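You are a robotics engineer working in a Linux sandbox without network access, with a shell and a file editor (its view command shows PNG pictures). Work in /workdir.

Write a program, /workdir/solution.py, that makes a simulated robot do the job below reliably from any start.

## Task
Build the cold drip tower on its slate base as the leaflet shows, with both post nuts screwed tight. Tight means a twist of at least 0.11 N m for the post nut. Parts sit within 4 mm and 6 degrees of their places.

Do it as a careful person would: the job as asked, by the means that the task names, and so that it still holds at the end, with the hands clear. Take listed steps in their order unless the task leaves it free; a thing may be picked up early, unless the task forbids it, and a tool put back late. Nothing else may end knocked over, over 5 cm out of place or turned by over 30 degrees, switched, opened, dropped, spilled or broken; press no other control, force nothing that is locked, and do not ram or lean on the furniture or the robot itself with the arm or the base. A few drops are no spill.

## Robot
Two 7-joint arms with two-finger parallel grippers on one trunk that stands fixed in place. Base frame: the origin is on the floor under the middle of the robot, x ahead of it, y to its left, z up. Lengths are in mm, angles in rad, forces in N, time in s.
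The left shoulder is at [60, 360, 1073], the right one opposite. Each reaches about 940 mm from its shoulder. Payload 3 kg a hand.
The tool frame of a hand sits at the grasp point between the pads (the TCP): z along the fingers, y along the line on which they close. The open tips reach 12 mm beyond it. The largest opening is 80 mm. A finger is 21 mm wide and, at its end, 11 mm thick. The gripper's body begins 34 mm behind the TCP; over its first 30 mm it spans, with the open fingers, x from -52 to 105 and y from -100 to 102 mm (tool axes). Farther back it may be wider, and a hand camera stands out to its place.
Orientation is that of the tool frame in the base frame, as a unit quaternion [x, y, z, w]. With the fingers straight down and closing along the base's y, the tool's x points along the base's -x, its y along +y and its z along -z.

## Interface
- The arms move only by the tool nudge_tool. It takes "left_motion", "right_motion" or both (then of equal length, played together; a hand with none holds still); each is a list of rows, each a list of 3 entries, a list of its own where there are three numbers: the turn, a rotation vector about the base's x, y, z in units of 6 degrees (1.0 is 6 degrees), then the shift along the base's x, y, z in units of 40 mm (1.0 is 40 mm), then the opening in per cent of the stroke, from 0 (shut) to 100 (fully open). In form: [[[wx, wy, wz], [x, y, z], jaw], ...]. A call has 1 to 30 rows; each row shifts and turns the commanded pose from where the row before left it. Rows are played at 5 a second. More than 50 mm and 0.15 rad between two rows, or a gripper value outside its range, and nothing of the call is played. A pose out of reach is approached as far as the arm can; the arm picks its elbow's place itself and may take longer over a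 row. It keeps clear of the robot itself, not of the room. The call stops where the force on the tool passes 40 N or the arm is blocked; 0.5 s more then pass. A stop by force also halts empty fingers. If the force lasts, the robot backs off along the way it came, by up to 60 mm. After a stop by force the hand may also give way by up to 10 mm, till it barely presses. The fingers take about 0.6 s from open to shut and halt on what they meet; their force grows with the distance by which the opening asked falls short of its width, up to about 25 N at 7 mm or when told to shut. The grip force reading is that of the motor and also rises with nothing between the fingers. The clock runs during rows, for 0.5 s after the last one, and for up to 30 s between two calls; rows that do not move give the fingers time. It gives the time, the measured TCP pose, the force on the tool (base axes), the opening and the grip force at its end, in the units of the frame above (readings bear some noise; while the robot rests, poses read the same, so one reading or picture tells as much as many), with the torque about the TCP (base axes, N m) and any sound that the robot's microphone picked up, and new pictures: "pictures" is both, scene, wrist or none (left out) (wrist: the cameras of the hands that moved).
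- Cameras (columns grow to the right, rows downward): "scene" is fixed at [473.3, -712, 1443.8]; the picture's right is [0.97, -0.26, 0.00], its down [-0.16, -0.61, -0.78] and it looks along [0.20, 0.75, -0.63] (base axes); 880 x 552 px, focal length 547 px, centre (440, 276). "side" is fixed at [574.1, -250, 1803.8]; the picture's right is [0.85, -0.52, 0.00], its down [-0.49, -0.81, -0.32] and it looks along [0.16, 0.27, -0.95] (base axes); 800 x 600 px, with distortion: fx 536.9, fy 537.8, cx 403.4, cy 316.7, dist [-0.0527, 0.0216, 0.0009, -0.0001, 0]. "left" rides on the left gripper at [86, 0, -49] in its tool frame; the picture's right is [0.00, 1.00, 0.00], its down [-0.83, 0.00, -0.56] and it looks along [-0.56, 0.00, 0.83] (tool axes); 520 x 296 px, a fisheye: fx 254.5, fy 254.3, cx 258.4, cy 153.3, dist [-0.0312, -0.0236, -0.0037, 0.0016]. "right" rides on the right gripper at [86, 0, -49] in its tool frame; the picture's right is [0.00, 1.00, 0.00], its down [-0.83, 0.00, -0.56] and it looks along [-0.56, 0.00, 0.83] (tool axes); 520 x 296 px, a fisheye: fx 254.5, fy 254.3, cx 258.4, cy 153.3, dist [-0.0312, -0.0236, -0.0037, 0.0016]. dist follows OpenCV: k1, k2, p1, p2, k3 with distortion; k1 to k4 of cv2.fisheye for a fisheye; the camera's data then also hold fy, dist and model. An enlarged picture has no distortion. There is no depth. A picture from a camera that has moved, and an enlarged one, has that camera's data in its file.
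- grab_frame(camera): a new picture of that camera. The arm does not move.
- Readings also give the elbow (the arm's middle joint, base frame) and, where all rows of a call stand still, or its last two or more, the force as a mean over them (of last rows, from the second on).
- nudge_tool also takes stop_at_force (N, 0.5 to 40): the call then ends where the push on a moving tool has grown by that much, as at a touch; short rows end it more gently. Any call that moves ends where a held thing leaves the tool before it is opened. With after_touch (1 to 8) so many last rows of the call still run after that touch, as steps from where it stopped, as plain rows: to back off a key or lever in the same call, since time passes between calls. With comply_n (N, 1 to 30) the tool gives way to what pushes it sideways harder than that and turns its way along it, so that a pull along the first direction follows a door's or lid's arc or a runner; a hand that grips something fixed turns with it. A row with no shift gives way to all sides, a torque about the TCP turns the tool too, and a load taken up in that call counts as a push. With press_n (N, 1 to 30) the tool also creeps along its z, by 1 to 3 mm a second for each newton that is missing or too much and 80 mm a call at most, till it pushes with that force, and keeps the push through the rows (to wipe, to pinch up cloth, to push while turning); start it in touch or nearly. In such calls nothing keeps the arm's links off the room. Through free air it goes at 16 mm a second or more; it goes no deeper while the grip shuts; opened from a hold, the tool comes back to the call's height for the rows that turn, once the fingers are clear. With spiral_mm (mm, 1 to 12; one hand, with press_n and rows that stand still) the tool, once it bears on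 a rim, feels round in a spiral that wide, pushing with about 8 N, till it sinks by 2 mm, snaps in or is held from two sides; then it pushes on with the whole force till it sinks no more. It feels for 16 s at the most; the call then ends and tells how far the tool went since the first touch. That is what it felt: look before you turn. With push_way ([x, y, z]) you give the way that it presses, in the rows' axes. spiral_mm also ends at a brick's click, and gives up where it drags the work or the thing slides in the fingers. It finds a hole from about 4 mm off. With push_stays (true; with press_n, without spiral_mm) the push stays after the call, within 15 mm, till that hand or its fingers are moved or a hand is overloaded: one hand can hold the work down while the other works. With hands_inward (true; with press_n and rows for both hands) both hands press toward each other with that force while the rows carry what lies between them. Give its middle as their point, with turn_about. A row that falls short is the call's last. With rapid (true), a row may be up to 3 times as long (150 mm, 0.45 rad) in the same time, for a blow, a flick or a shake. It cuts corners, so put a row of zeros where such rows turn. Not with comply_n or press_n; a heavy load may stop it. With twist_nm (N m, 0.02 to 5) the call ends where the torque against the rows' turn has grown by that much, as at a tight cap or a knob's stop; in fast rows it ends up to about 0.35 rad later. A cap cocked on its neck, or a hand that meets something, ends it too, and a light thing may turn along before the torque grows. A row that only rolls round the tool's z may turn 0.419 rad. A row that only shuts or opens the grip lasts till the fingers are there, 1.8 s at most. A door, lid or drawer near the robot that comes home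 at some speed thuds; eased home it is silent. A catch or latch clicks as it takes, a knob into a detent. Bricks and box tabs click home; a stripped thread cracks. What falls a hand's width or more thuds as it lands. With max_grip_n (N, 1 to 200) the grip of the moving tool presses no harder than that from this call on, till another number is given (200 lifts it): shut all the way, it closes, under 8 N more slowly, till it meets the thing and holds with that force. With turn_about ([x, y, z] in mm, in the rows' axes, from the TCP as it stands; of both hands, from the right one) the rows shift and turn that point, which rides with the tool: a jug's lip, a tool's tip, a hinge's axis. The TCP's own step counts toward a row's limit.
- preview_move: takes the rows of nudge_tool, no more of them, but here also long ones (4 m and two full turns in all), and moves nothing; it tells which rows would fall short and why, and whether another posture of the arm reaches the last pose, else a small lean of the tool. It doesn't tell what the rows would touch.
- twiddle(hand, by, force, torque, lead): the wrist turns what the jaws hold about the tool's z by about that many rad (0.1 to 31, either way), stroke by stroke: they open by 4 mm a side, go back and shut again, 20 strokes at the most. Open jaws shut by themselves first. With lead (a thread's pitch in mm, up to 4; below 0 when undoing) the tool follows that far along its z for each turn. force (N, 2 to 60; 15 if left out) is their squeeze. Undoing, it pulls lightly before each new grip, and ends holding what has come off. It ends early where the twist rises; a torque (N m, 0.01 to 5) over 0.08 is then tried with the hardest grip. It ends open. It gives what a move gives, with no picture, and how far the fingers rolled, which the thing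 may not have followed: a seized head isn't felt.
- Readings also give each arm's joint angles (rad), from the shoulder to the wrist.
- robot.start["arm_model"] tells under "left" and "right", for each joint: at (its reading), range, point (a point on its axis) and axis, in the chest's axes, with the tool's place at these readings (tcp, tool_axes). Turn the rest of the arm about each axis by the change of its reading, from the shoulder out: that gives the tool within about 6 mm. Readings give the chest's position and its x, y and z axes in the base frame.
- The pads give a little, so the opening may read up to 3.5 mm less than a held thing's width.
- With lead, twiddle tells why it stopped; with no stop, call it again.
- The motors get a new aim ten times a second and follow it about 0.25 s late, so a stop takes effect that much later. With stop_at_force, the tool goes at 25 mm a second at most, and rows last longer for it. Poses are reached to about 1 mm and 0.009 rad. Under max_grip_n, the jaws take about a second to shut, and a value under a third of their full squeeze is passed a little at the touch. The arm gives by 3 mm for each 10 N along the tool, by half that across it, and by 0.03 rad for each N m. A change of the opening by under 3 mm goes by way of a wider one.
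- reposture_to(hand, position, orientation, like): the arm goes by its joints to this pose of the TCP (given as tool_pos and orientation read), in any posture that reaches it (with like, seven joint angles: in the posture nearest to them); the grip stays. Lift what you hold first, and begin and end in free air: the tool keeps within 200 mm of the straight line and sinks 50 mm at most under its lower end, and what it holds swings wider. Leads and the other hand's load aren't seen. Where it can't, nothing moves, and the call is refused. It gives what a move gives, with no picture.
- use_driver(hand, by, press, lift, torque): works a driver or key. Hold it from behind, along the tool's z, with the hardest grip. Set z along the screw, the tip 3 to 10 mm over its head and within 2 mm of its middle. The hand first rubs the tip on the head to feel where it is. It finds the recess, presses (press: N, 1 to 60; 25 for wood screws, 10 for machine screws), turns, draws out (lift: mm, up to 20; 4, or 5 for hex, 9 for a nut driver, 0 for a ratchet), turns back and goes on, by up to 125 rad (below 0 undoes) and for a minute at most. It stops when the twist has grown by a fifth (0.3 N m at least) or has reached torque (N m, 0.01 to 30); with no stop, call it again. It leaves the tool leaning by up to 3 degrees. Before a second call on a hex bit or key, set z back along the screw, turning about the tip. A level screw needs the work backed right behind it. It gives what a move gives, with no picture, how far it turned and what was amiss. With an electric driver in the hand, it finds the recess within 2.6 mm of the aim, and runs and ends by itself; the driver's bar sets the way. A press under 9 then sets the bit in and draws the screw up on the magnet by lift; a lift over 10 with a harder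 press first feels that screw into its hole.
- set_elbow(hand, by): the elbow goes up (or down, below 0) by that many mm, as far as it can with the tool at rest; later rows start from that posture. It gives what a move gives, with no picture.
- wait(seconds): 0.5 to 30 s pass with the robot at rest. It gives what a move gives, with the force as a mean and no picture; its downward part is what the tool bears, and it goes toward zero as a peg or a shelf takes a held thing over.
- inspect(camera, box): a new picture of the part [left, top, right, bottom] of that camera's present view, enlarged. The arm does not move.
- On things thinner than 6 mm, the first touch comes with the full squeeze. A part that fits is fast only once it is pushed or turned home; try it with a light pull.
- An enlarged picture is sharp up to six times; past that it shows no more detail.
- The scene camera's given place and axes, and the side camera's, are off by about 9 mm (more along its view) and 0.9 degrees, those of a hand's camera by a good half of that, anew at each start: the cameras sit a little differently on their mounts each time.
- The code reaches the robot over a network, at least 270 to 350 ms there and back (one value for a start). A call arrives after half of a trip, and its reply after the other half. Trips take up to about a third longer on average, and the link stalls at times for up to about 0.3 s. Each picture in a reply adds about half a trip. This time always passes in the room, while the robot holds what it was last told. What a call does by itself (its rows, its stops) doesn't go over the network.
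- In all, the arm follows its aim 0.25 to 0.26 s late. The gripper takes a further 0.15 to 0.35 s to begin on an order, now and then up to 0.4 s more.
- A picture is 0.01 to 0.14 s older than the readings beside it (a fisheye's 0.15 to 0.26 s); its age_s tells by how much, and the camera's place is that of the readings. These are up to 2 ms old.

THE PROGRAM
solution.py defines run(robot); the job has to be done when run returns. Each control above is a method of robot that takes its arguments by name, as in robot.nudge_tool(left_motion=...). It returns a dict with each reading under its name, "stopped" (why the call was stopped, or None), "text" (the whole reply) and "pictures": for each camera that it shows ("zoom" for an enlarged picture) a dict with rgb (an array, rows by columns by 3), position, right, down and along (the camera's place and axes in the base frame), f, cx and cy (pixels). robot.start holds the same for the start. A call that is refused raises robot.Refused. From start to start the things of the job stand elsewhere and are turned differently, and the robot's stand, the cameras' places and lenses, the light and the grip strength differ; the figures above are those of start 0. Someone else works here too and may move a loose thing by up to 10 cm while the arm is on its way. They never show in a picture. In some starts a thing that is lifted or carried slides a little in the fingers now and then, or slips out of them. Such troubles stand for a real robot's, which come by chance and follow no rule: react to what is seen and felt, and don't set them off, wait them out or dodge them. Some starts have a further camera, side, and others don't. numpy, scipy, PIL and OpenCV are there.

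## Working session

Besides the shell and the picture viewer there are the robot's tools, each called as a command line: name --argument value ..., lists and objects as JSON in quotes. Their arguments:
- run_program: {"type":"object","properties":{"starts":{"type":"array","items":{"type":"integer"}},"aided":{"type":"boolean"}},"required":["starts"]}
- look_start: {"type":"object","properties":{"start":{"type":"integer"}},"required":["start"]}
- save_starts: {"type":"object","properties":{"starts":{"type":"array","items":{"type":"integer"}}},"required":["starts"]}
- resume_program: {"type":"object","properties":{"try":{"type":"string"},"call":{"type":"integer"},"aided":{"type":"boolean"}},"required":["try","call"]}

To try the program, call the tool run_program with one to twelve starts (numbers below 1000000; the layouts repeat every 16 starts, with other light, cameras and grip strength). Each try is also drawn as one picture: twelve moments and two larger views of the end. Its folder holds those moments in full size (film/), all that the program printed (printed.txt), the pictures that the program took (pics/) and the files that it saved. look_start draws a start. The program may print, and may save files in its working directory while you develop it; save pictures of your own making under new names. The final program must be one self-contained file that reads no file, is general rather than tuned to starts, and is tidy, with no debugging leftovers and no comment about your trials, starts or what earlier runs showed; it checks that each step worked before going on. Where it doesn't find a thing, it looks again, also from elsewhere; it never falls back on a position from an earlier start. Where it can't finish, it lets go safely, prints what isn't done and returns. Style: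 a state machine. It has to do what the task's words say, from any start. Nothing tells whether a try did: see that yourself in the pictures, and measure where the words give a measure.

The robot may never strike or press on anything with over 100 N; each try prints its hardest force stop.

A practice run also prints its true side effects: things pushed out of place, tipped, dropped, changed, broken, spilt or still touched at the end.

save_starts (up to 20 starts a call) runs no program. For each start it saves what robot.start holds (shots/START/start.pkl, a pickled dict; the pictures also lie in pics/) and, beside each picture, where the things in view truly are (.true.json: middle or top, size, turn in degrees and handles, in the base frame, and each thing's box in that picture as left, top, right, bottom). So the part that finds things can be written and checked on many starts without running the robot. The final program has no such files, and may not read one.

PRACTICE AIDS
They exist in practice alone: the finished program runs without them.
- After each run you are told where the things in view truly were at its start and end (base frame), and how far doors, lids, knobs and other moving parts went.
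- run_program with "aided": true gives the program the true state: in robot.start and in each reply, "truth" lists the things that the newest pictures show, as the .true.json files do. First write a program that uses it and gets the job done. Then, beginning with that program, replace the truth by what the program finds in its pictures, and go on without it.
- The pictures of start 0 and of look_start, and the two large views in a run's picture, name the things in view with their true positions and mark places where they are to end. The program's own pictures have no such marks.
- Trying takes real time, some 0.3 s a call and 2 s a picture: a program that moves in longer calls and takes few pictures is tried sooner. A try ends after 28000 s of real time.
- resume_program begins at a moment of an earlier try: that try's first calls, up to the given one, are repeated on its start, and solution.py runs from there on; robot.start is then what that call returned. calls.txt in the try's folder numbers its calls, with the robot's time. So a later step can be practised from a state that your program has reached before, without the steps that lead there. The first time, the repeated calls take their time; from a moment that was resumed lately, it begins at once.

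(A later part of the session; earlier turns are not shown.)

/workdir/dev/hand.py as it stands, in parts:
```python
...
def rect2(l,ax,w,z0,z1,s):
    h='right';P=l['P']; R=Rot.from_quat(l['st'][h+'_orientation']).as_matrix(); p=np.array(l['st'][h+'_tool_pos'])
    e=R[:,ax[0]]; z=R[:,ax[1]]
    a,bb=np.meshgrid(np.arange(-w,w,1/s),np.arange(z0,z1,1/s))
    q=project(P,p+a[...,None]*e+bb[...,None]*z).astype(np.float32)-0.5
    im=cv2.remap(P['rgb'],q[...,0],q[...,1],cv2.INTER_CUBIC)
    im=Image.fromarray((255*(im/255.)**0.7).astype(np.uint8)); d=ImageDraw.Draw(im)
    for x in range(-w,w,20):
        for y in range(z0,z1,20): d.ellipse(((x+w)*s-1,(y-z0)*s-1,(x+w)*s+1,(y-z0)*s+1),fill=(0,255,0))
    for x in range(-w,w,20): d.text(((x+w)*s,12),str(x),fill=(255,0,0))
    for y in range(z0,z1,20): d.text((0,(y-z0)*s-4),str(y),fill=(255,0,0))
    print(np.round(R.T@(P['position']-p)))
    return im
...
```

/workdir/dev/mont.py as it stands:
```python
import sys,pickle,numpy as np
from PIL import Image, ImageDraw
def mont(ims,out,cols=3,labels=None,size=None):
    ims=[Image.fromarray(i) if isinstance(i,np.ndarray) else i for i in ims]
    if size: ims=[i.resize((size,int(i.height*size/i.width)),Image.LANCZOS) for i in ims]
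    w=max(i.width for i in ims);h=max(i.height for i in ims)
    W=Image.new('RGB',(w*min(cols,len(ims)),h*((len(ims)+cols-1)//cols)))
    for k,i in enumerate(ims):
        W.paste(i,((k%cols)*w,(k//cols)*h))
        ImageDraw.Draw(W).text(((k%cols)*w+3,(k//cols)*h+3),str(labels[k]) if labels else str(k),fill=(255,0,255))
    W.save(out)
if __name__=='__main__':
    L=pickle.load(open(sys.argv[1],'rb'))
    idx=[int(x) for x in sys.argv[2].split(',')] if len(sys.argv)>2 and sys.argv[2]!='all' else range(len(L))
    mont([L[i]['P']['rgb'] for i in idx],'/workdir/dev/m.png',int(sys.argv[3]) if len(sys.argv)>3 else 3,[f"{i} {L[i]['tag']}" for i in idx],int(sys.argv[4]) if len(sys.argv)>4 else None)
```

View /workdir/dev/m.png

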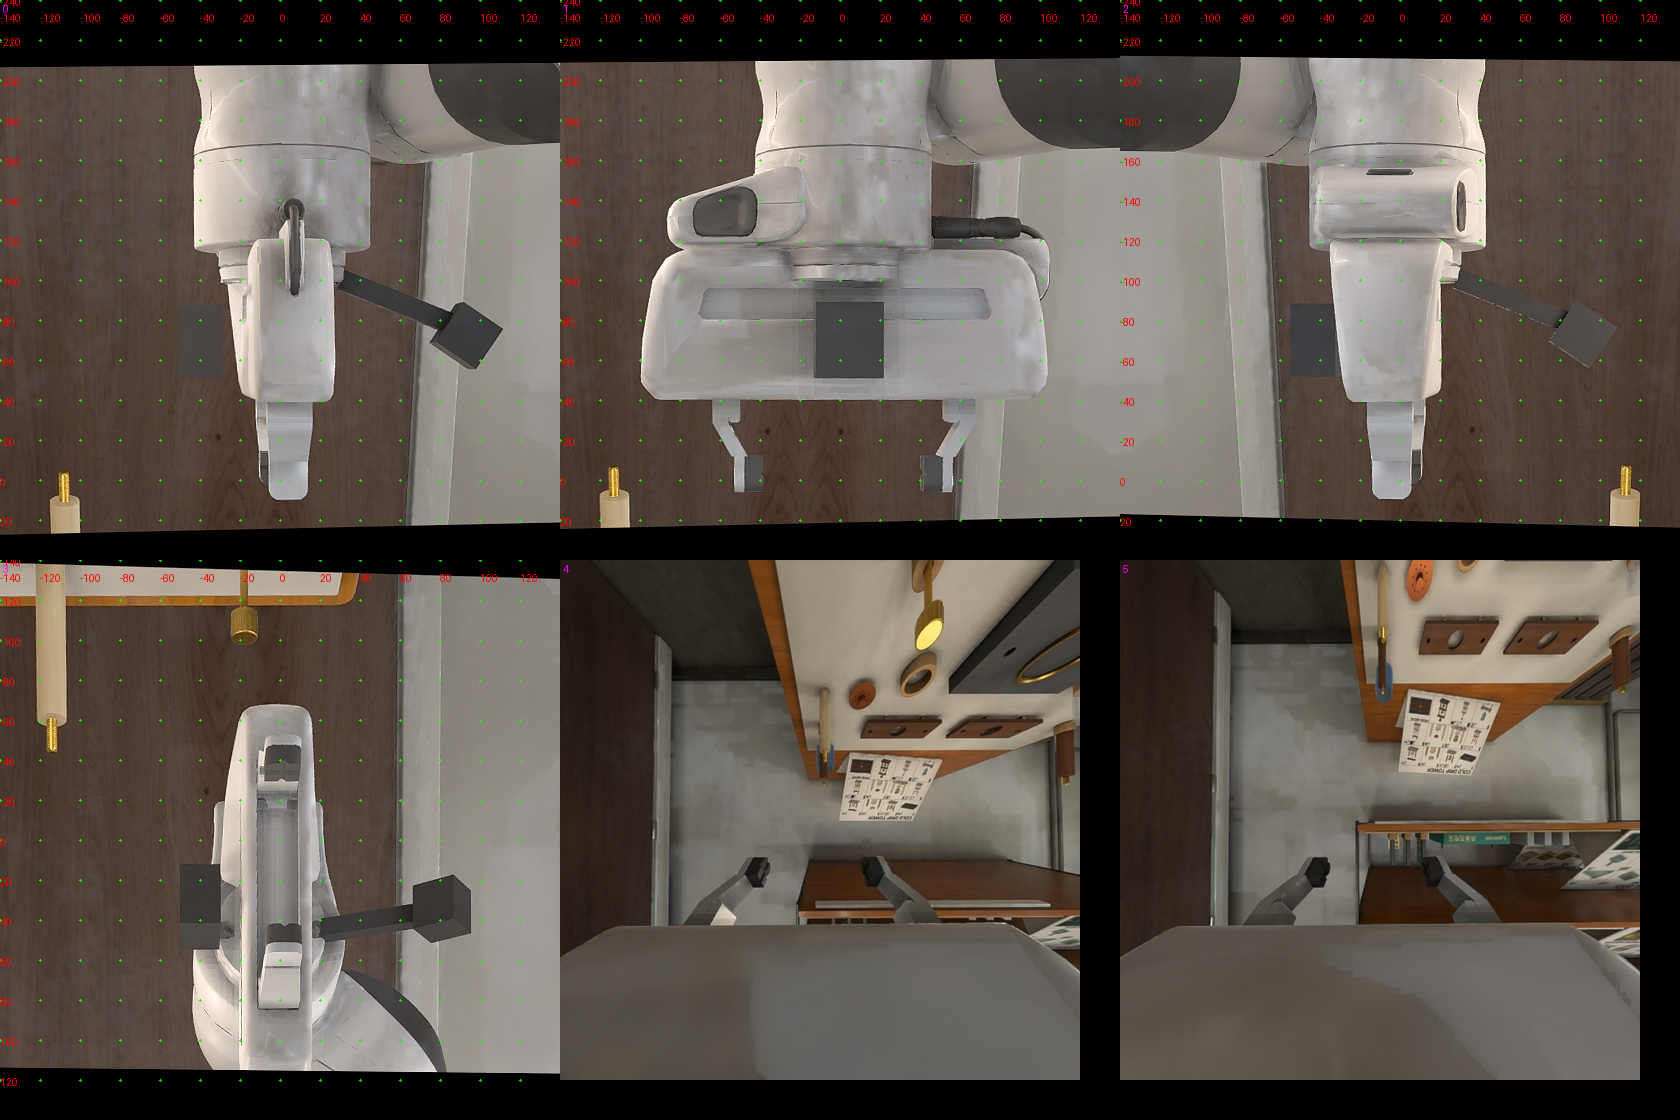

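```bash
cd /workdir
cat > dev/sw.py <<'EOF'
exec(open('dev/lib0.py').read())
import glob
def fk(M,q):
    T=np.eye(4); pts=[];axs=[]
    for i in range(7):
        p=np.array(M['point'][i]);a=np.array(M['axis'][i]); pts.append(T[:3,:3]@p+T[:3,3]+[0,0,1073]); axs.append(T[:3,:3]@a)
        G=np.eye(4); G[:3,:3]=Rot.from_rotvec(a/np.linalg.norm(a)*(q[i]-M['at'][i])).as_matrix(); G[:3,3]=p-G[:3,:3]@p; T=T@G
    return np.array(pts),np.array(axs),T[:3,:3]@M['tcp']+T[:3,3]+[0,0,1073]
if __name__=='__main__':
  for f,s in(('005_start0',0),('007_start3',3)):
    M=pickle.load(open(f'shots/{s}/start.pkl','rb'))['arm_model']; seen=set()
    for l in pickle.load(open(f'runs/{f}/log.pkl','rb')):
        for h in('left','right'):
            q=l['st'][h+'_joint angles']; key=tuple(np.round(q,1))
            if key in seen: continue
            seen.add(key)
            P,A,t=fk(M[h],q); S,E,W=P[0],P[3],P[4]; d=(W-S)/np.linalg.norm(W-S); up=np.array([0,0,1.])-d[2]*d; up/=np.linalg.norm(up); lat=np.cross(up,d)
            z=Rot.from_quat(l['st'][h+'_orientation']).as_matrix()[:,2]
            print(h[0],np.round(l['st'][h+'_tool_pos']),np.round(z,1),np.round(q,2),'sw %.0f'%np.degrees(np.arctan2((E-S)@lat,(E-S)@up)),'ext %.1f'%np.linalg.norm(W-S),np.round(t-l['st'][h+'_tool_pos'],1))
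EOF
python3 dev/sw.py | tr -s ' '
```

```text
l [ 549. 450. 1049.] [ 0. 0. -1.] [-0.09 -0.12 -0.09 2.27 -0.01 0.99 -0.17] sw 1 ext 448.7 [ 0.3 0.1 -0.2]
r [680. 11. 942.] [ 0. 0. -1.] [ 0.38 0.68 0.22 1.42 -0.16 1.06 0.62] sw -8 ext 639.6 [ 0. -0.3 0.1]
r [679. 9. 942.] [ 0. -0. -1.] [ 0.25 0.7 0.38 1.43 -0.28 1.06 -0.36] sw -14 ext 637.8 [-0.3 0.5 0.2]
r [680. 11. 942.] [ 0. -0. -1.] [ 0.53 0.67 0.02 1.43 -0.02 1.04 1.59] sw -1 ext 638.1 [ 0.1 -0. -0.2]
r [ 642. 10. 1036.] [ 0. 0. -1.] [ 0.41 0.48 0.2 1.51 -0.1 1.17 0.62] sw -5 ext 625.0 [ 0.3 -0.4 -0.8]
r [681. 10. 942.] [ 0. -0. -1.] [ 0.24 0.71 0.4 1.42 -0.3 1.07 -0.87] sw -15 ext 640.4 [ 0.7 -0.5 0.5]
r [715. 9. 934.] [-0.2 -0.1 -1. ] [ 0.44 1.22 0.21 0.44 -0.13 1.72 -0. ] sw 169 ext 719.3 [-0.1 -0.2 -0.7]
r [589. 9. 948.] [ 0.4 0. -0.9] [ 0.77 0.33 -0.16 2.08 -0.5 0.43 1.05] sw 3 ext 499.6 [-0. 0.5 0.5]
r [ 550. -449. 1051.] [ 0. -0. -1.] [ 0.26 -0.14 -0.43 2.27 -0.07 0.99 -0.12] sw -4 ext 449.0 [ 0.2 -0.2 0. ]
l [681. 10. 944.] [ 0. 0. -1.] [ 0.38 0.64 0.18 1.48 -0.12 1.03 0.58] sw 6 ext 629.5 [-0.1 0.4 -0.8]
l [681. 9. 942.] [ 0. -0. -1.] [ 0.52 0.64 -0. 1.48 0.01 1.02 1.56] sw -0 ext 628.9 [-0.5 -0.4 -0.6]
l [681. 11. 942.] [ 0. -0. -1.] [ 0.25 0.66 0.34 1.48 -0.24 1.03 -0.4 ] sw 12 ext 628.9 [ 0.4 -0.3 0.4]
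l [ 643. 11. 1035.] [-0. 0. -1.] [ 0.37 0.44 0.2 1.56 -0.09 1.16 0.59] sw 5 ext 615.7 [-0.6 -0.4 -0.6]
l [679. 8. 942.] [-0. -0. -1.] [ 0.2 0.68 0.41 1.48 -0.29 1.05 -0.9 ] sw 14 ext 630.2 [0. 0. 0.2]
l [720. 11. 935.] [-0.3 0.1 -1. ] [ 0.42 1.24 0.2 0.4 -0.12 1.76 0.09] sw -169 ext 719.0 [-0.4 0.2 -0.3]
l [588. 10. 947.] [ 0.4 -0. -0.9] [ 0.69 0.3 -0.1 2.13 -0.55 0.41 1.07] sw -2 ext 487.6 [ 0. -0. 0.3]
l [ 550. 450. 1049.] [-0. 0. -1.] [ 0.19 -0.13 -0.36 2.27 -0.06 1. -0.14] sw 3 ext 449.5 [ 0.2 -0.5 0.2]
l [578. 362. 980.] [-0. 0. -1.] [-0.02 0.03 0.02 2.28 0. 0.83 -0. ] sw 0 ext 445.1 [-0.7 -0.6 -0.4]
r [ 479. -397. 1050.] [ 0. 0. -1.] [ 0.06 -0.36 -0.14 2.51 -0.06 0.99 -0.04] sw -3 ext 380.4 [-0. -0.5 0.3]
l [ 598. 299. 1102.] [ 0. 0.5 -0.9] [ 0.12 0.03 0.15 1.97 -0.5 1.31 0.44] sw 0 ext 526.6 [-0.3 -0.2 0.2]
l [ 598. 297. 1104.] [ 0. 0.8 -0.6] [ 0.22 0.15 0.2 1.9 -0.85 1.59 0.63] sw 2 ext 543.3 [-0.1 0.3 -0.4]
l [672. 272. 981.] [ 0.1 0. -1. ] [ 0.05 0.27 0.11 1.97 -0.12 0.82 -0.72] sw 2 ext 526.6 [ 0.1 0.7 -0.2]
l [ 600. 301. 1098.] [ 0. 0.5 -0.9] [ 0.22 0.04 0.05 1.97 -0.5 1.3 0.44] sw 0 ext 526.6 [-0.1 -0.3 -0.2]
l [ 600. 302. 1099.] [ 0. 0.8 -0.6] [ 0.3 0.15 0.09 1.91 -0.84 1.56 0.62] sw 1 ext 541.1 [-0.1 -0.4 0.1]
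l [710. 174. 980.] [ 0. 0. -1.] [ 0.3 0.47 -0.02 1.65 0.01 1.02 0.8 ] sw -1 ext 599.1 [0.2 0.2 0.2]
l [ 601. 298. 1101.] [ 0. 0.5 -0.9] [ 0.34 0.04 -0.07 1.96 -0.49 1.31 0.44] sw -0 ext 529.2 [ 0.2 -0.2 0.2]
l [ 601. 300. 1100.] [ 0. 0.8 -0.6] [ 0.42 0.15 -0.03 1.91 -0.83 1.56 0.62] sw -0 ext 542.3 [-0.7 -0. -0.1]
l [565. -46. 979.] [-0. 0. -1.] [ 0.49 0.4 0.21 1.78 -0.1 0.98 0.74] sw 5 ext 571.7 [-0. -0. 0.7]
l [ 607. 299. 1100.] [ 0. 0.5 -0.9] [ 0.27 0.05 -0.01 1.94 -0.49 1.31 0.43] sw -0 ext 534.0 [-0. -0.4 0.6]
l [ 595. 300. 1099.] [ 0. 0.8 -0.6] [ 0.36 0.14 0.04 1.92 -0.83 1.56 0.63] sw 0 ext 538.8 [ 0.2 0.4 -0.4]
l [ 534. -165. 980.] [-0. -0. -1.] [ 0.52 0.62 0.41 1.47 -0.25 1.11 0.1 ] sw 14 ext 631.4 [ 0.2 -0.2 0.2]
l [ 596. 302. 1102.] [-0. 0.5 -0.9] [ 0.19 0.02 0.07 1.98 -0.48 1.32 0.43] sw 0 ext 526.1 [-0.3 1.2 -0.3]
l [418. 646. 904.] [-0. 0. -1.] [-0.46 0.03 -0.21 2.53 0.01 0.58 -0.68] sw -0 ext 372.6 [0.1 0.3 0.8]
r [ 750. -232. 981.] [-0. -0. -1.] [ 0.25 0.56 -0.08 1.51 0.04 1.08 1.73] sw 2 ext 624.6 [-0.5 0.4 0.2]
r [ 598. 102. 1098.] [-0. 0.4 -0.9] [0.34 0.39 0.37 1.58 0.18 0.97 0.58] sw -8 ext 611.3 [-0.1 -0.4 0.1]
r [ 598. 98. 1100.] [ 0. 0.7 -0.7] [0.12 0.32 0.55 1.8 0.75 0.72 0.11] sw -10 ext 567.8 [-0.3 0.4 0.3]
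r [ 603. 48. 1051.] [-0. 0.3 -0.9] [0.25 0.34 0.38 1.76 0.21 0.88 0.47] sw -7 ext 576.0 [-0.1 -0.4 -0.7]
r [ 598. 51. 1049.] [-0. 0.3 -0.9] [ 0.02 0.38 0.65 1.78 0.08 0.85 -1.01] sw -13 ext 571.3 [ 0.6 -1.2 -0.6]
r [ 599. 51. 1049.] [ 0. 0.3 -0.9] [-0.2 0.47 0.92 1.78 -0.12 0.85 -2.46] sw -22 ext 571.7 [-0.8 0.9 0.9]
r [ 598. 0. 1099.] [-0. -0.9 -0.5] [ 0.79 1. 0.14 0.63 -0.96 2.28 0.57] sw -7 ext 717.0 [-0.1 0.1 -0.3]
r [ 598. 50. 1099.] [-0. 1. -0.1] [-0.44 0.46 0.99 1.97 1.54 0.9 -0.74] sw -22 ext 526.6 [ 0.2 -0.3 0.6]
r [ 597. -330. 1050.] [ 0.8 -0. -0.6] [-1.18 -0.37 1.35 2.37 2.37 0.12 -1.98] sw 22 ext 422.5 [-0. -0.2 0.2]
r [ 597. -329. 1299.] [ 0.8 0. -0.6] [-0.81 -0.67 0.76 2.3 0.92 0.49 -0.57] sw 34 ext 440.4 [-0.1 0.3 -0.4]
```

```bash
cd /workdir && mkdir -p src
cat > src/10_head.py <<'EOF'
"""Builds the cold drip tower of the leaflet with two arms and their hand cameras.

The parts are found by fitting their outlines to enlarged pictures of the hand cameras. Each is
then fetched along a path that is checked against a model of the room, measured once more in the
fingers, lowered into its seat by feel, and checked by its height and by a picture.
Lengths are in mm, angles in rad, forces in N; poses are 4 x 4 matrices in the base frame.
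"""
import itertools
from dataclasses import dataclass, field

import cv2
import numpy as np
from scipy.optimize import least_squares
from scipy.spatial.transform import Rotation

# ------------------------------------------------------------------------------------- geometry

UP = np.array([0.0, 0.0, 1.0])
DOWNWARD = np.diag([-1.0, 1.0, -1.0])
DEG = np.pi / 180


def norm(v):
    return np.linalg.norm(v, axis=-1)


def unit(v):
    return v / (norm(v)[..., None] + 1e-12)


def dot(a, b):
    return np.sum(a * b, axis=-1)


def across(v, axis):
    """The part of v that is square to a unit axis."""
    return v - dot(v, axis)[..., None] * axis


def wrap(angle):
    return (angle + np.pi) % (2 * np.pi) - np.pi


def turn(vector):
    return Rotation.from_rotvec(vector).as_matrix()


def turn_vector(rotation):
    return Rotation.from_matrix(rotation).as_rotvec()


def turn_between(a, b):
    """The least rotation that takes the unit vector a to b."""
    axis = np.cross(a, b)
    return turn(unit(axis) * np.arctan2(norm(axis), dot(a, b))[..., None])


def frame(position=(0, 0, 0), rotation=np.eye(3)):
    position, rotation = np.asarray(position, float), np.asarray(rotation, float)
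    pose = np.zeros(np.broadcast_shapes(position.shape[:-1], rotation.shape[:-2]) + (4, 4))
    pose[..., :3, :3], pose[..., :3, 3], pose[..., 3, 3] = rotation, position, 1
    return pose


def inverse(pose):
    return np.linalg.inv(pose)


def apply(pose, points):
    """Points (n, 3) under one pose, or under each of many."""
    return points @ np.swapaxes(pose[..., :3, :3], -1, -2) + pose[..., None, :3, 3]


def spot(pose, height=0.0):
    """The point at that height on the z axis of a pose."""
    return pose[..., :3, 3] + height * pose[..., :3, 2]


def shifted(pose, shift):
    return frame(spot(pose) + shift, pose[..., :3, :3])


def lean(pose):
    return np.arccos(np.clip(pose[..., 2, 2], -1, 1))


def heading(pose):
    return np.arctan2(pose[..., 1, 0], pose[..., 0, 0])


def grid(*axes):
    return np.array(list(itertools.product(*axes)), float)


def steps(reach, step):
    """Evenly spaced values from -reach to reach."""
    n = int(np.ceil(reach / step))
    return np.arange(-n, n + 1) * step
EOF
cat > src/20_shapes.py <<'EOF'


# --------------------------------------------------------------------------------------- shapes

class Turned:
    """A solid of revolution about z, given by its outline as (radius, height) corners."""

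    CELL = 0.25

    def __init__(self, outline, clear=False, unseen=()):
        self.outline = np.array(outline, float)
        self.radius, self.height = self.outline.max(axis=0)
        self.clear = clear
        self.rims = np.array([c for c in outline if c[0] > 0 and c not in unseen], float)
        sides = [(a, b) for a, b in zip(outline, outline[1:])
                 if b[1] - a[1] > 2 * abs(b[0] - a[0]) and min(a[0], b[0]) > 0]
        self.sides = np.array(sides, float).reshape(-1, 2, 2)
        size = (int(self.height / self.CELL) + 3, int(self.radius / self.CELL) + 3)
        self.solid = np.zeros(size, np.uint8)
        corners = np.round((self.outline / self.CELL + [-0.5, 0.5]) * 16).astype(np.int32)
        cv2.fillPoly(self.solid, [corners], 1, shift=4)
        axis_side = cv2.copyMakeBorder(self.solid, 0, 0, 2, 0, cv2.BORDER_REPLICATE)
        self.solid = cv2.erode(axis_side, np.ones((3, 3)))[:, 2:].astype(bool)
        self.solid[[0, -1]] = self.solid[:, -1] = False
        self.drums = self._drums()

    def _drums(self):
        """A stack of cylinders (radius, bottom, top) that holds the solid."""
        drums = []
        for a, b in zip(self.outline, self.outline[1:]):
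            radius = max(a[0], b[0])
            if b[1] <= a[1]:
                continue
            if drums and abs(drums[-1][0] - radius) < 1 and drums[-1][2] == a[1]:
                drums[-1] = (max(radius, drums[-1][0]), drums[-1][1], b[1])
            else:
                drums.append((radius, a[1], b[1]))
        return drums

    def holds(self, points):
        radius = np.hypot(points[..., 0], points[..., 1]) / self.CELL
        row = np.clip(points[..., 2] / self.CELL + 1, 0, self.solid.shape[0] - 1)
        return self.solid[row.astype(int), np.minimum(radius, self.solid.shape[1] - 1).astype(int)]

    def distance(self, points):
        radius, least = np.hypot(points[..., 0], points[..., 1]), np.inf
        for r, bottom, top in self.drums:
            out, over = radius - r, np.abs(points[..., 2] - (bottom + top) / 2) - (top - bottom) / 2
            gap = np.hypot(np.maximum(out, 0), np.maximum(over, 0))
            least = np.minimum(least, gap + np.minimum(np.maximum(out, over), 0))
        return least

    def edges(self, eye, spacing):
        """Points and directions of the rims, and of the sides as they stand out against an eye."""
        lines = [circle(0, 0, z, r, spacing) for r, z in self.rims]
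        away = np.hypot(eye[0], eye[1])
        for (r0, z0), (r1, z1) in self.sides:
            if away > 1.2 * max(r0, r1):
                for sign in (-1, 1):
                    angle = np.arctan2(eye[1], eye[0]) + sign * np.arccos(r0 / away)
                    way = np.array([np.cos(angle), np.sin(angle), 0])
                    lines.append(segment(way * r0 + UP * z0, way * r1 + UP * z1, spacing))
        return tuple(np.concatenate(part) for part in zip(*lines))

    def balls(self):
        """Spheres (x, y, z, radius) that stand for the solid while it is carried."""
        balls = []
        for r, bottom, top in self.drums:
            size = min(r, 8.0) if r > 14 else r
            inset = min(0.7 * size, (top - bottom) / 2)
            count = 1 if size == r else 12
            for z in np.linspace(bottom + inset, top - inset, int((top - bottom) / 12) + 1):
                for angle in np.arange(count) * 2 * np.pi / count:
                    balls.append([(r - size) * np.cos(angle), (r - size) * np.sin(angle), z, size])
        return np.array(balls)


class Slab:
    """A block, long along x, with round holes (x, radius) and raised rims (radius, height)."""

    clear = False

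    def __init__(self, length, width, height, holes, rims=()):
        self.half = np.array([length, width, height]) / 2
        self.height, self.radius = height, np.hypot(length, width) / 2
        self.holes, self.rims = holes, rims

    def distance(self, points):
        out = np.abs(points - UP * self.half[2]) - self.half
        return norm(np.maximum(out, 0)) + np.minimum(out.max(axis=-1), 0)

    def holds(self, points):
        inside = self.distance(points) < -0.25
        for x, r in self.holes:
            inside &= np.hypot(points[..., 0] - x, points[..., 1]) > r + 0.25
        return inside

    def edges(self, eye, spacing):
        corners = self.half * [[1, 1, 2], [1, -1, 2], [-1, -1, 2], [-1, 1, 2]]
        lines = [segment(a * level, b * level, 2 * spacing)
                 for a, b in zip(corners, np.roll(corners, 1, axis=0))
                 for level in ([1, 1, 1], [1, 1, 0])[:1 if self.rims else 2]]
        lines += [circle(x, 0, self.height, r, spacing / 2) for x, r in self.holes]
        lines += [circle(0, 0, z, r, spacing) for r, z in self.rims]
        return tuple(np.concatenate(part) for part in zip(*lines))

    def balls(self):
        x, y, z = self.half
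        return grid(np.linspace(5 - x, x - 5, 15), [5 - y, 0, y - 5], [z], [z + 1])


def circle(x, y, z, radius, spacing):
    count = max(8, int(2 * np.pi * radius / spacing))
    angle = np.arange(count) * 2 * np.pi / count
    way = np.stack([np.cos(angle), np.sin(angle), 0 * angle], axis=1)
    return np.array([x, y, z]) + radius * way, np.cross(UP, way)


def segment(a, b, spacing):
    count = max(1, int(norm(b - a) / spacing))
    share = (np.arange(count)[:, None] + 0.5) / count
    return a + share * (b - a), np.tile(unit(b - a), (count, 1))


def in_the_way(shape, points, eye):
    """Whether the shape, in its own frame, lies between each of the points and the eye."""
    way = unit(eye - points)
    middle = UP * shape.height / 2
    reach = np.hypot(shape.radius, shape.height / 2)
    nearest = dot(middle - points, way)
    half = np.sqrt(np.maximum(reach ** 2 - dot(points - middle, points - middle) + nearest ** 2, 0))
    start, end = np.maximum(nearest - half, 0.4), np.minimum(nearest + half, norm(eye - points))
    some = end > start
    share = np.linspace(0, 1, 44) ** 1.7
    along = start[some, None] + share * (end - start)[some, None]
    hidden = np.zeros(len(points), bool)
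    hidden[some] = shape.holds(points[some, None] + along[..., None] * way[some, None]).any(axis=1)
    return hidden
EOF
cat > src/30_parts.py <<'EOF'


# ---------------------------------------------------------------------------------------- parts

POST_X = 73.0
SHAPES = {
    "base": Slab(200, 110, 30, [(-POST_X, 4.3), (POST_X, 4.3)], [(33.5, 35), (31, 35)]),
    "shelf": Slab(184, 56, 10, [(-POST_X, 4.3), (POST_X, 4.3), (0, 19)]),
    "dark post": Turned([(0, 0), (2.3, 0), (3.8, 3), (3.8, 23), (11, 23), (11, 143), (3.8, 143),
                         (3.8, 163), (2.3, 166), (0, 166)], unseen=[(3.8, 3), (3.8, 163)]),
    "pale post": Turned([(0, 0), (11, 0), (11, 120), (4, 120), (4, 140.5), (3, 142), (0, 142)],
                        unseen=[(4, 140.5)]),
    "carafe": Turned([(0, 0), (29, 0), (29, 78), (26.5, 78), (26.5, 3), (0, 3)], clear=True),
    "funnel": Turned([(5, 0), (23.7, 0), (25.7, 2), (25.7, 7), (29, 7), (29, 17), (24, 17), (5, 2)]),
    "glass": Turned([(0, 0), (6, 0), (18, 10), (18, 20), (25, 20), (25, 70), (22.5, 70), (22.5, 23),
                     (0, 23)], clear=True, unseen=[(6, 0), (18, 10), (18, 20)]),
    "basket": Turned([(0, 0), (19.7, 0), (21.7, 2), (21.7, 38), (26, 38), (26, 48), (19, 48), (19, 20),
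                      (0, 20)], unseen=[(19, 20), (19.7, 0), (21.7, 38)]),
    "spreader": Turned([(0, 0), (16, 0), (18, 2), (18, 7), (26, 7), (26, 10), (7, 10), (7, 22), (0, 22)]),
    "nut": Turned([(0, 0), (10, 0), (10, 6), (13.3, 6), (13.3, 16), (10.5, 20), (0, 20)]),
    "tank": Turned([(0, 0), (6, 0), (18.5, 10), (18.5, 20), (29, 20), (29, 90), (26.5, 90), (26.5, 24),
                    (0, 24)], clear=True, unseen=[(6, 0), (18.5, 10), (18.5, 20)]),
    "lid": Turned([(3.5, 0), (23.7, 0), (25.7, 2), (25.7, 7), (29, 7), (29, 18), (7, 18), (3.5, 13)]),
    "needle": Turned([(0, 0), (0.8, 0), (2.8, 6), (2.8, 88), (8.7, 88), (8.7, 101), (8, 102), (0, 102)],
                     unseen=[(0.8, 0), (2.8, 6), (8.7, 101)]),
    "ring": Turned([(19, 0), (24, 0), (24, 19), (19, 19)]),
    "post stand": Turned([(4.5, 0), (13, 0), (13, 22), (4.5, 22)]),
    "needle stand": Turned([(3.5, 0), (11, 0), (11, 45), (3.5, 45)]),
}


@dataclass(eq=False)
class Thing:
    kind: str
    pose: np.ndarray

    @property
    def shape(self):
        return SHAPES[self.kind]

    @property
    def middle(self):
        return spot(self.pose, self.shape.height / 2)

    def distance(self, points):
        return self.shape.distance((points - spot(self.pose)) @ self.pose[:3, :3])

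    def hides(self, points, eye):
        local = apply(inverse(self.pose), np.vstack([points, eye]))
        return in_the_way(self.shape, local[:-1], local[-1])
EOF
cat > src/40_vision.py <<'EOF'


# --------------------------------------------------------------------------------------- vision

class View:
    """An enlarged picture of a hand camera, with the pose of the hand that took it."""

    DIRECTIONS = 8

    def __init__(self, picture, mount, tool, gap):
        self.rgb = picture["rgb"]
        self.size = np.array(self.rgb.shape[1::-1])
        self.focal = picture["f"]
        self.centre = np.array([picture["cx"], picture["cy"]]) - 0.5
        self.stated = camera_pose(picture)
        self.mount, self.tool, self.gap = mount, tool, gap
        self.tone = cv2.GaussianBlur(np.sqrt(self.rgb.astype(np.float32) + 6) * 16, (0, 0), 0.9)
        self._responses = {}

    @property
    def camera(self):
        return self.stated @ self.mount

    def project(self, points, camera=None):
        camera = self.camera if camera is None else camera
        local = (points - spot(camera)) @ camera[:3, :3]
        return self.focal * local[..., :2] / np.maximum(local[..., 2:], 1.0) + self.centre

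    def scale(self, point):
        """Pixels to the mm at a point."""
        return self.focal / max(20.0, (point - spot(self.camera)) @ self.camera[:3, 2])

    def inside(self, pixels, border=3):
        return np.all((pixels > border) & (pixels < self.size - 1 - border), axis=-1)

    def behind_hand(self, points):
        """Whether the hand's own body or fingers hide each of the points."""
        local = apply(inverse(self.tool), np.vstack([points, spot(self.camera)]))
        eye, way = local[-1], local[:-1] - local[-1]
        way = np.where(np.abs(way) < 1e-6, 1e-6, way)
        hidden, g = np.zeros(len(points), bool), self.gap / 2
        boxes = [((-32, -104, -120), (22, 104, -36))]
        for s in (-1, 1):
            boxes += [((-11.5, s * (g - 0.5), -12), (11.5, s * (g + 16), 13.5)),
                      ((-13, s * (g + 5), -40), (13, s * (g + 27), -8))]
        for a, b in boxes:
            near, far = (np.array(a) - eye) / way, (np.array(b) - eye) / way
            enter, leave = np.minimum(near, far).max(axis=1), np.maximum(near, far).min(axis=1)
            hidden |= (enter < leave) & (enter < 1) & (leave > 0)
        return hidden

    def sample(self, image, pixels):
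        flat = pixels.reshape(-1, pixels.shape[-2], 2).astype(np.float32)
        values = cv2.remap(image, flat[..., 0], flat[..., 1], cv2.INTER_LINEAR,
                           borderMode=cv2.BORDER_REPLICATE)
        return values.reshape(pixels.shape[:-1] + image.shape[2:])

    def _slopes(self):
        if "slopes" not in self._responses:
            dx = cv2.Sobel(self.tone, cv2.CV_32F, 1, 0, scale=1 / 8)
            dy = cv2.Sobel(self.tone, cv2.CV_32F, 0, 1, scale=1 / 8)
            tensor = [cv2.GaussianBlur(np.mean(a * b, axis=2), (0, 0), 0.8)
                      for a, b in ((dx, dx), (dx, dy), (dy, dy))]
            grain = np.percentile(np.sqrt(tensor[0] + tensor[2]), 30)
            self._responses["slopes"] = tensor, max(0.35, 2.5 * grain)
        return self._responses["slopes"]

    @property
    def faint(self):
        """The least slope of tone that counts as an edge in this picture."""
        return self._slopes()[1]

    def response(self, slack):
        """For each direction, how surely an edge that faces that way lies within slack pixels."""
        slack = int(round(slack))
        if slack not in self._responses:
            (xx, xy, yy), faint = self._slopes()
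            strength = np.sqrt(np.hypot(xx - yy, 2 * xy))
            facing = 0.5 * np.arctan2(2 * xy, xx - yy)
            crest = strength / (cv2.dilate(strength, np.ones((3, 3))) + 1e-6)
            sure = strength ** 2 / (strength ** 2 + faint ** 2) * crest
            disc = cv2.getStructuringElement(cv2.MORPH_ELLIPSE, (2 * slack + 1,) * 2)
            layers = []
            for k in range(self.DIRECTIONS):
                fit = np.maximum(np.cos(2 * (facing - k * np.pi / self.DIRECTIONS)), 0) ** 2
                layer = cv2.dilate(sure * np.minimum(1.3 * fit, 1).astype(np.float32), disc)
                layer = cv2.GaussianBlur(layer, (0, 0), 0.5 + 0.4 * slack)
                layers.append((255 * layer).astype(np.uint8))
            self._responses[slack] = np.stack(layers)
        return self._responses[slack]


def camera_pose(picture):
    axes = np.array([picture["right"], picture["down"], picture["along"]], float).T
    return frame(picture["position"], Rotation.from_matrix(axes).as_matrix())


def outline(view, thing, others=(), pixels_apart=4.0):
    """The edges of a thing that a view shows: points in its own frame, pixels and their normals."""
    eye = spot(view.camera)
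    own_eye = apply(inverse(thing.pose), eye[None])[0]
    points, ways = thing.shape.edges(own_eye, pixels_apart / view.scale(thing.middle))
    world = apply(thing.pose, points)
    keep = view.inside(view.project(world)) & ((world - eye) @ view.camera[:3, 2] > 15)
    keep[keep] = ~view.behind_hand(world[keep])
    if not thing.shape.clear:
        keep[keep] = ~in_the_way(thing.shape, points[keep], own_eye)
    for other in others:
        if other is not thing and not other.shape.clear and keep.any():
            keep[keep] = ~other.hides(world[keep], eye)
    pixels = view.project(world[keep])
    along = unit(view.project(world[keep] + 0.1 * ways[keep] @ thing.pose[:3, :3].T) - pixels)
    return points[keep], pixels, along[:, ::-1] * [1, -1]


def edge_scores(view, thing, poses, slack, others=(), pixels_apart=6.0):
    """The summed edge response of a thing at each of some nearby poses, and the count of points."""
    points, _, normals = outline(view, thing, others, pixels_apart)
    if not len(points):
        return np.zeros(len(poses)), 0
    facing = np.arctan2(normals[:, 1], normals[:, 0]) / np.pi * view.DIRECTIONS
    pixels = view.project(apply(poses, points)) + 0.5
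    pixels = np.clip(pixels, 0, view.size - 1).astype(int)
    layers = view.response(slack * view.scale(thing.middle))
    values = layers[np.round(facing).astype(int) % view.DIRECTIONS, pixels[..., 1], pixels[..., 0]]
    return values.sum(axis=1) / 255, len(points)


def find_edges(view, pixels, normals, reach):
    """How far along each normal the likeliest edge lies, and how sure it is."""
    along = steps(reach + 2, 0.5)
    sideways = normals[:, None, ::-1] * [1, -1]
    line = pixels[:, None] + along[:, None] * normals[:, None]
    tone = sum(view.sample(view.tone, line + s * sideways) for s in (-1.2, 0, 1.2)) / 3
    slope = np.sqrt(np.mean((tone[:, 4:] - tone[:, :-4]) ** 2, axis=2)) / 2
    along, mid = along[3:-3], slope[:, 1:-1]
    crest = (mid >= slope[:, :-2]) & (mid > slope[:, 2:])
    worth = crest * np.sqrt(mid) * np.exp(-0.5 * (along / (0.7 * reach)) ** 2)
    rows, best = np.arange(len(pixels)), worth.argmax(axis=1)
    before, top, after = (slope[rows, best + k] for k in range(3))
    between = np.clip(0.25 * (before - after) / np.minimum(before - 2 * top + after, -1e-6), -0.3, 0.3)
    return along[best] + between, crest[rows, best] * top ** 2 / (top ** 2 + view.faint ** 2)


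def fit_edges(views, model, spread, reaches, others=()):
    """Adjusts parameters until outlines lie on the pictures' edges.

    model(parameters) gives a thing and a camera pose for each view; spread says how far from zero
    each parameter is expected to be. Returns the parameters and the share of the outline found.
    """
    values, share = np.zeros(len(spread)), 0.0
    for reach in reaches:
        matches = []
        for k, (view, (thing, camera)) in enumerate(zip(views, model(values))):
            as_seen = Thing(thing.kind, view.camera @ inverse(camera) @ thing.pose)
            points, pixels, normals = outline(view, as_seen, others)
            if len(points) > 8:
                window = max(1.5, reach * view.scale(as_seen.middle))
                offsets, sure = find_edges(view, pixels, normals, window)
                matches.append((k, points, pixels + offsets[:, None] * normals, normals, sure, window))
        if not matches:
            return values, 0.0

        def misses(values):
            state = model(values)
            return [dot(views[k].project(apply(state[k][0].pose, points), state[k][1]) - found, normals)
                    for k, points, found, normals, _, _ in matches]

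        for _ in range(3):
            weights = [np.sqrt(m[4] / (1 + (miss / max(0.6, 0.3 * m[5])) ** 2)) / 3
                       for m, miss in zip(matches, misses(values))]

            def cost(values):
                return np.concatenate([w * miss for w, miss in zip(weights, misses(values))]
                                      + [values / spread])

            now = cost(values)
            slope = np.stack([(cost(values + d) - now) / d.sum() for d in np.diag(spread) * 1e-3], axis=1)
            values = values - np.linalg.lstsq(slope, now, rcond=None)[0]
        share = np.mean(np.concatenate([m[4] * (np.abs(miss) < 1.3)
                                        for m, miss in zip(matches, misses(values))]))
    return values, share


def nudged(pose, pivot, axes, change):
    """A pose after a shift and a turn about a pivot, both given along axes; also for many."""
    rotation = turn(change[..., 3:] @ axes.T)
    position = pivot + change[..., :3] @ axes.T + rotation @ (spot(pose) - pivot)
    return frame(position, rotation @ pose[:3, :3])


def locate(views, thing, search, spread, others=(), pivot=None, axes=np.eye(3), step=1.0):
    """Finds a thing near its pose: first over a grid of changes, then by fitting its edges.

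    search and spread give, for three shifts and three turns, how far to look and how far the fit
    may stray. Returns the thing as found and the share of its outline that was seen.
    """
    pivot = thing.middle if pivot is None else pivot
    others = [other for other in others if other is not thing]
    lever = max(thing.shape.radius, thing.shape.height / 1.5)
    changes = grid(*[steps(reach, step if k < 3 else step / lever) for k, reach in enumerate(search)])
    poses = nudged(thing.pose, pivot, axes, changes)
    scores = sum(edge_scores(view, thing, poses, 0.4 * step, others, 9.0)[0] for view in views)
    best = np.argmax(scores * (1 - 0.04 * norm(changes / (np.array(search) + 1e-6)) ** 2))
    start, pivot = poses[best], pivot + axes @ changes[best, :3]
    free = np.flatnonzero(spread)

    def model(values):
        change = np.zeros(6)
        change[free] = values
        moved = Thing(thing.kind, nudged(start, pivot, axes, change))
        return [(moved, view.camera) for view in views]

    values, share = fit_edges(views, model, np.array(spread, float)[free],
                              (1.2 * step, 0.7 * step, 0.5, 0.4), others)
    return model(values)[0][0], share
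EOF
cat > dev/vis.py <<'EOF'
import glob,pickle,sys,time
for f in sorted(glob.glob('/workdir/src/*.py')): exec(compile(open(f).read(),f,'exec'))
sys.path.insert(0,'/workdir/dev')
from mont import mont
np.set_printoptions(precision=2,suppress=True,linewidth=170)
def mkview(l,mount=None):
    h=l['tag'].split('@')[1]; st=l['st']
    tool=frame(st[h+'_tool_pos'],Rotation.from_quat(st[h+'_orientation']).as_matrix())
    return View(l['P'],np.eye(4) if mount is None else mount,tool,st[h+'_finger_gap'])
def draw(view,things,others=(),z=1,gamma=0.8,apart=5):
    im=cv2.resize((255*(view.rgb/255.)**gamma).astype(np.uint8),None,fx=z,fy=z,interpolation=cv2.INTER_CUBIC)
    for t in things:
        for u in outline(view,t,others,apart)[1]:
            u=np.round((u+0.5)*z-0.5).astype(int); im[u[1]:u[1]+(1 if z>1 else 2),u[0]:u[0]+2]=(0,255,0)
    return im
EOF
cat > dev/cal2.py <<'EOF'
exec(open('dev/vis.py').read())
L=pickle.load(open('runs/005_start0/log.pkl','rb'))
V={h:[mkview(l) for l in L if l['tag']=='base@'+h] for h in('right','left')}
ims=[]
for h in V:
  for v in V[h]:
    t=Thing('base',frame([666,10,748],turn(UP*np.pi/2)))
    t0=time.time(); t,s=locate([v],t,[14,14,0,0,0,0],[3,3,5,.02,.02,.02],step=2)
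    print(h,spot(t.pose,30),np.degrees(turn_vector(t.pose[:3,:3]@turn(-UP*np.pi/2))),round(s,2),round(v.faint,2),round(time.time()-t0,2)); ims.append(draw(v,[t]))
mont([ims[i] for i in(0,1,5,6)],'dev/m.png',2)
EOF
python3 dev/cal2.py
```

```text
right [673.99  10.53 779.98] [ 0.26  1.41 -0.09] 0.85 0.64 0.18
right [668.92  18.55 778.39] [ 0.37  0.54 -0.44] 0.91 0.62 0.15
right [670.72   1.11 778.91] [-0.66  0.93 -0.53] 0.9 0.63 0.12
right [674.15   9.85 780.28] [-0.07  1.62 -0.36] 0.92 0.6 0.11
right [663.79  19.79 777.9 ] [ 0.55 -0.31 -0.55] 0.86 0.58 0.14
right [672.71  15.68 775.42] [ 0.21  0.48 -0.33] 0.86 0.7 0.14
right [674.11  10.22 782.31] [-0.01  0.75 -0.39] 0.66 0.71 0.13
left [667.22   9.03 780.83] [0.29 1.27 0.05] 0.83 0.66 0.16
left [666.39  11.4  779.69] [ 0.44  0.66 -0.19] 0.89 0.62 0.15
left [666.23   6.41 780.14] [-0.57  0.71 -0.22] 0.86 0.63 0.16
left [667.     8.5  781.32] [-0.09  1.5  -0.19] 0.86 0.62 0.16
left [664.62   5.88 779.4 ] [-0.7  -0.14 -0.13] 0.75 0.6 0.15
left [667.43   7.81 778.57] [-0.2   0.26 -0.19] 0.78 0.69 0.14
left [666.45   9.19 780.91] [ 0.15  0.59 -0.01] 0.67 0.76 0.14
```

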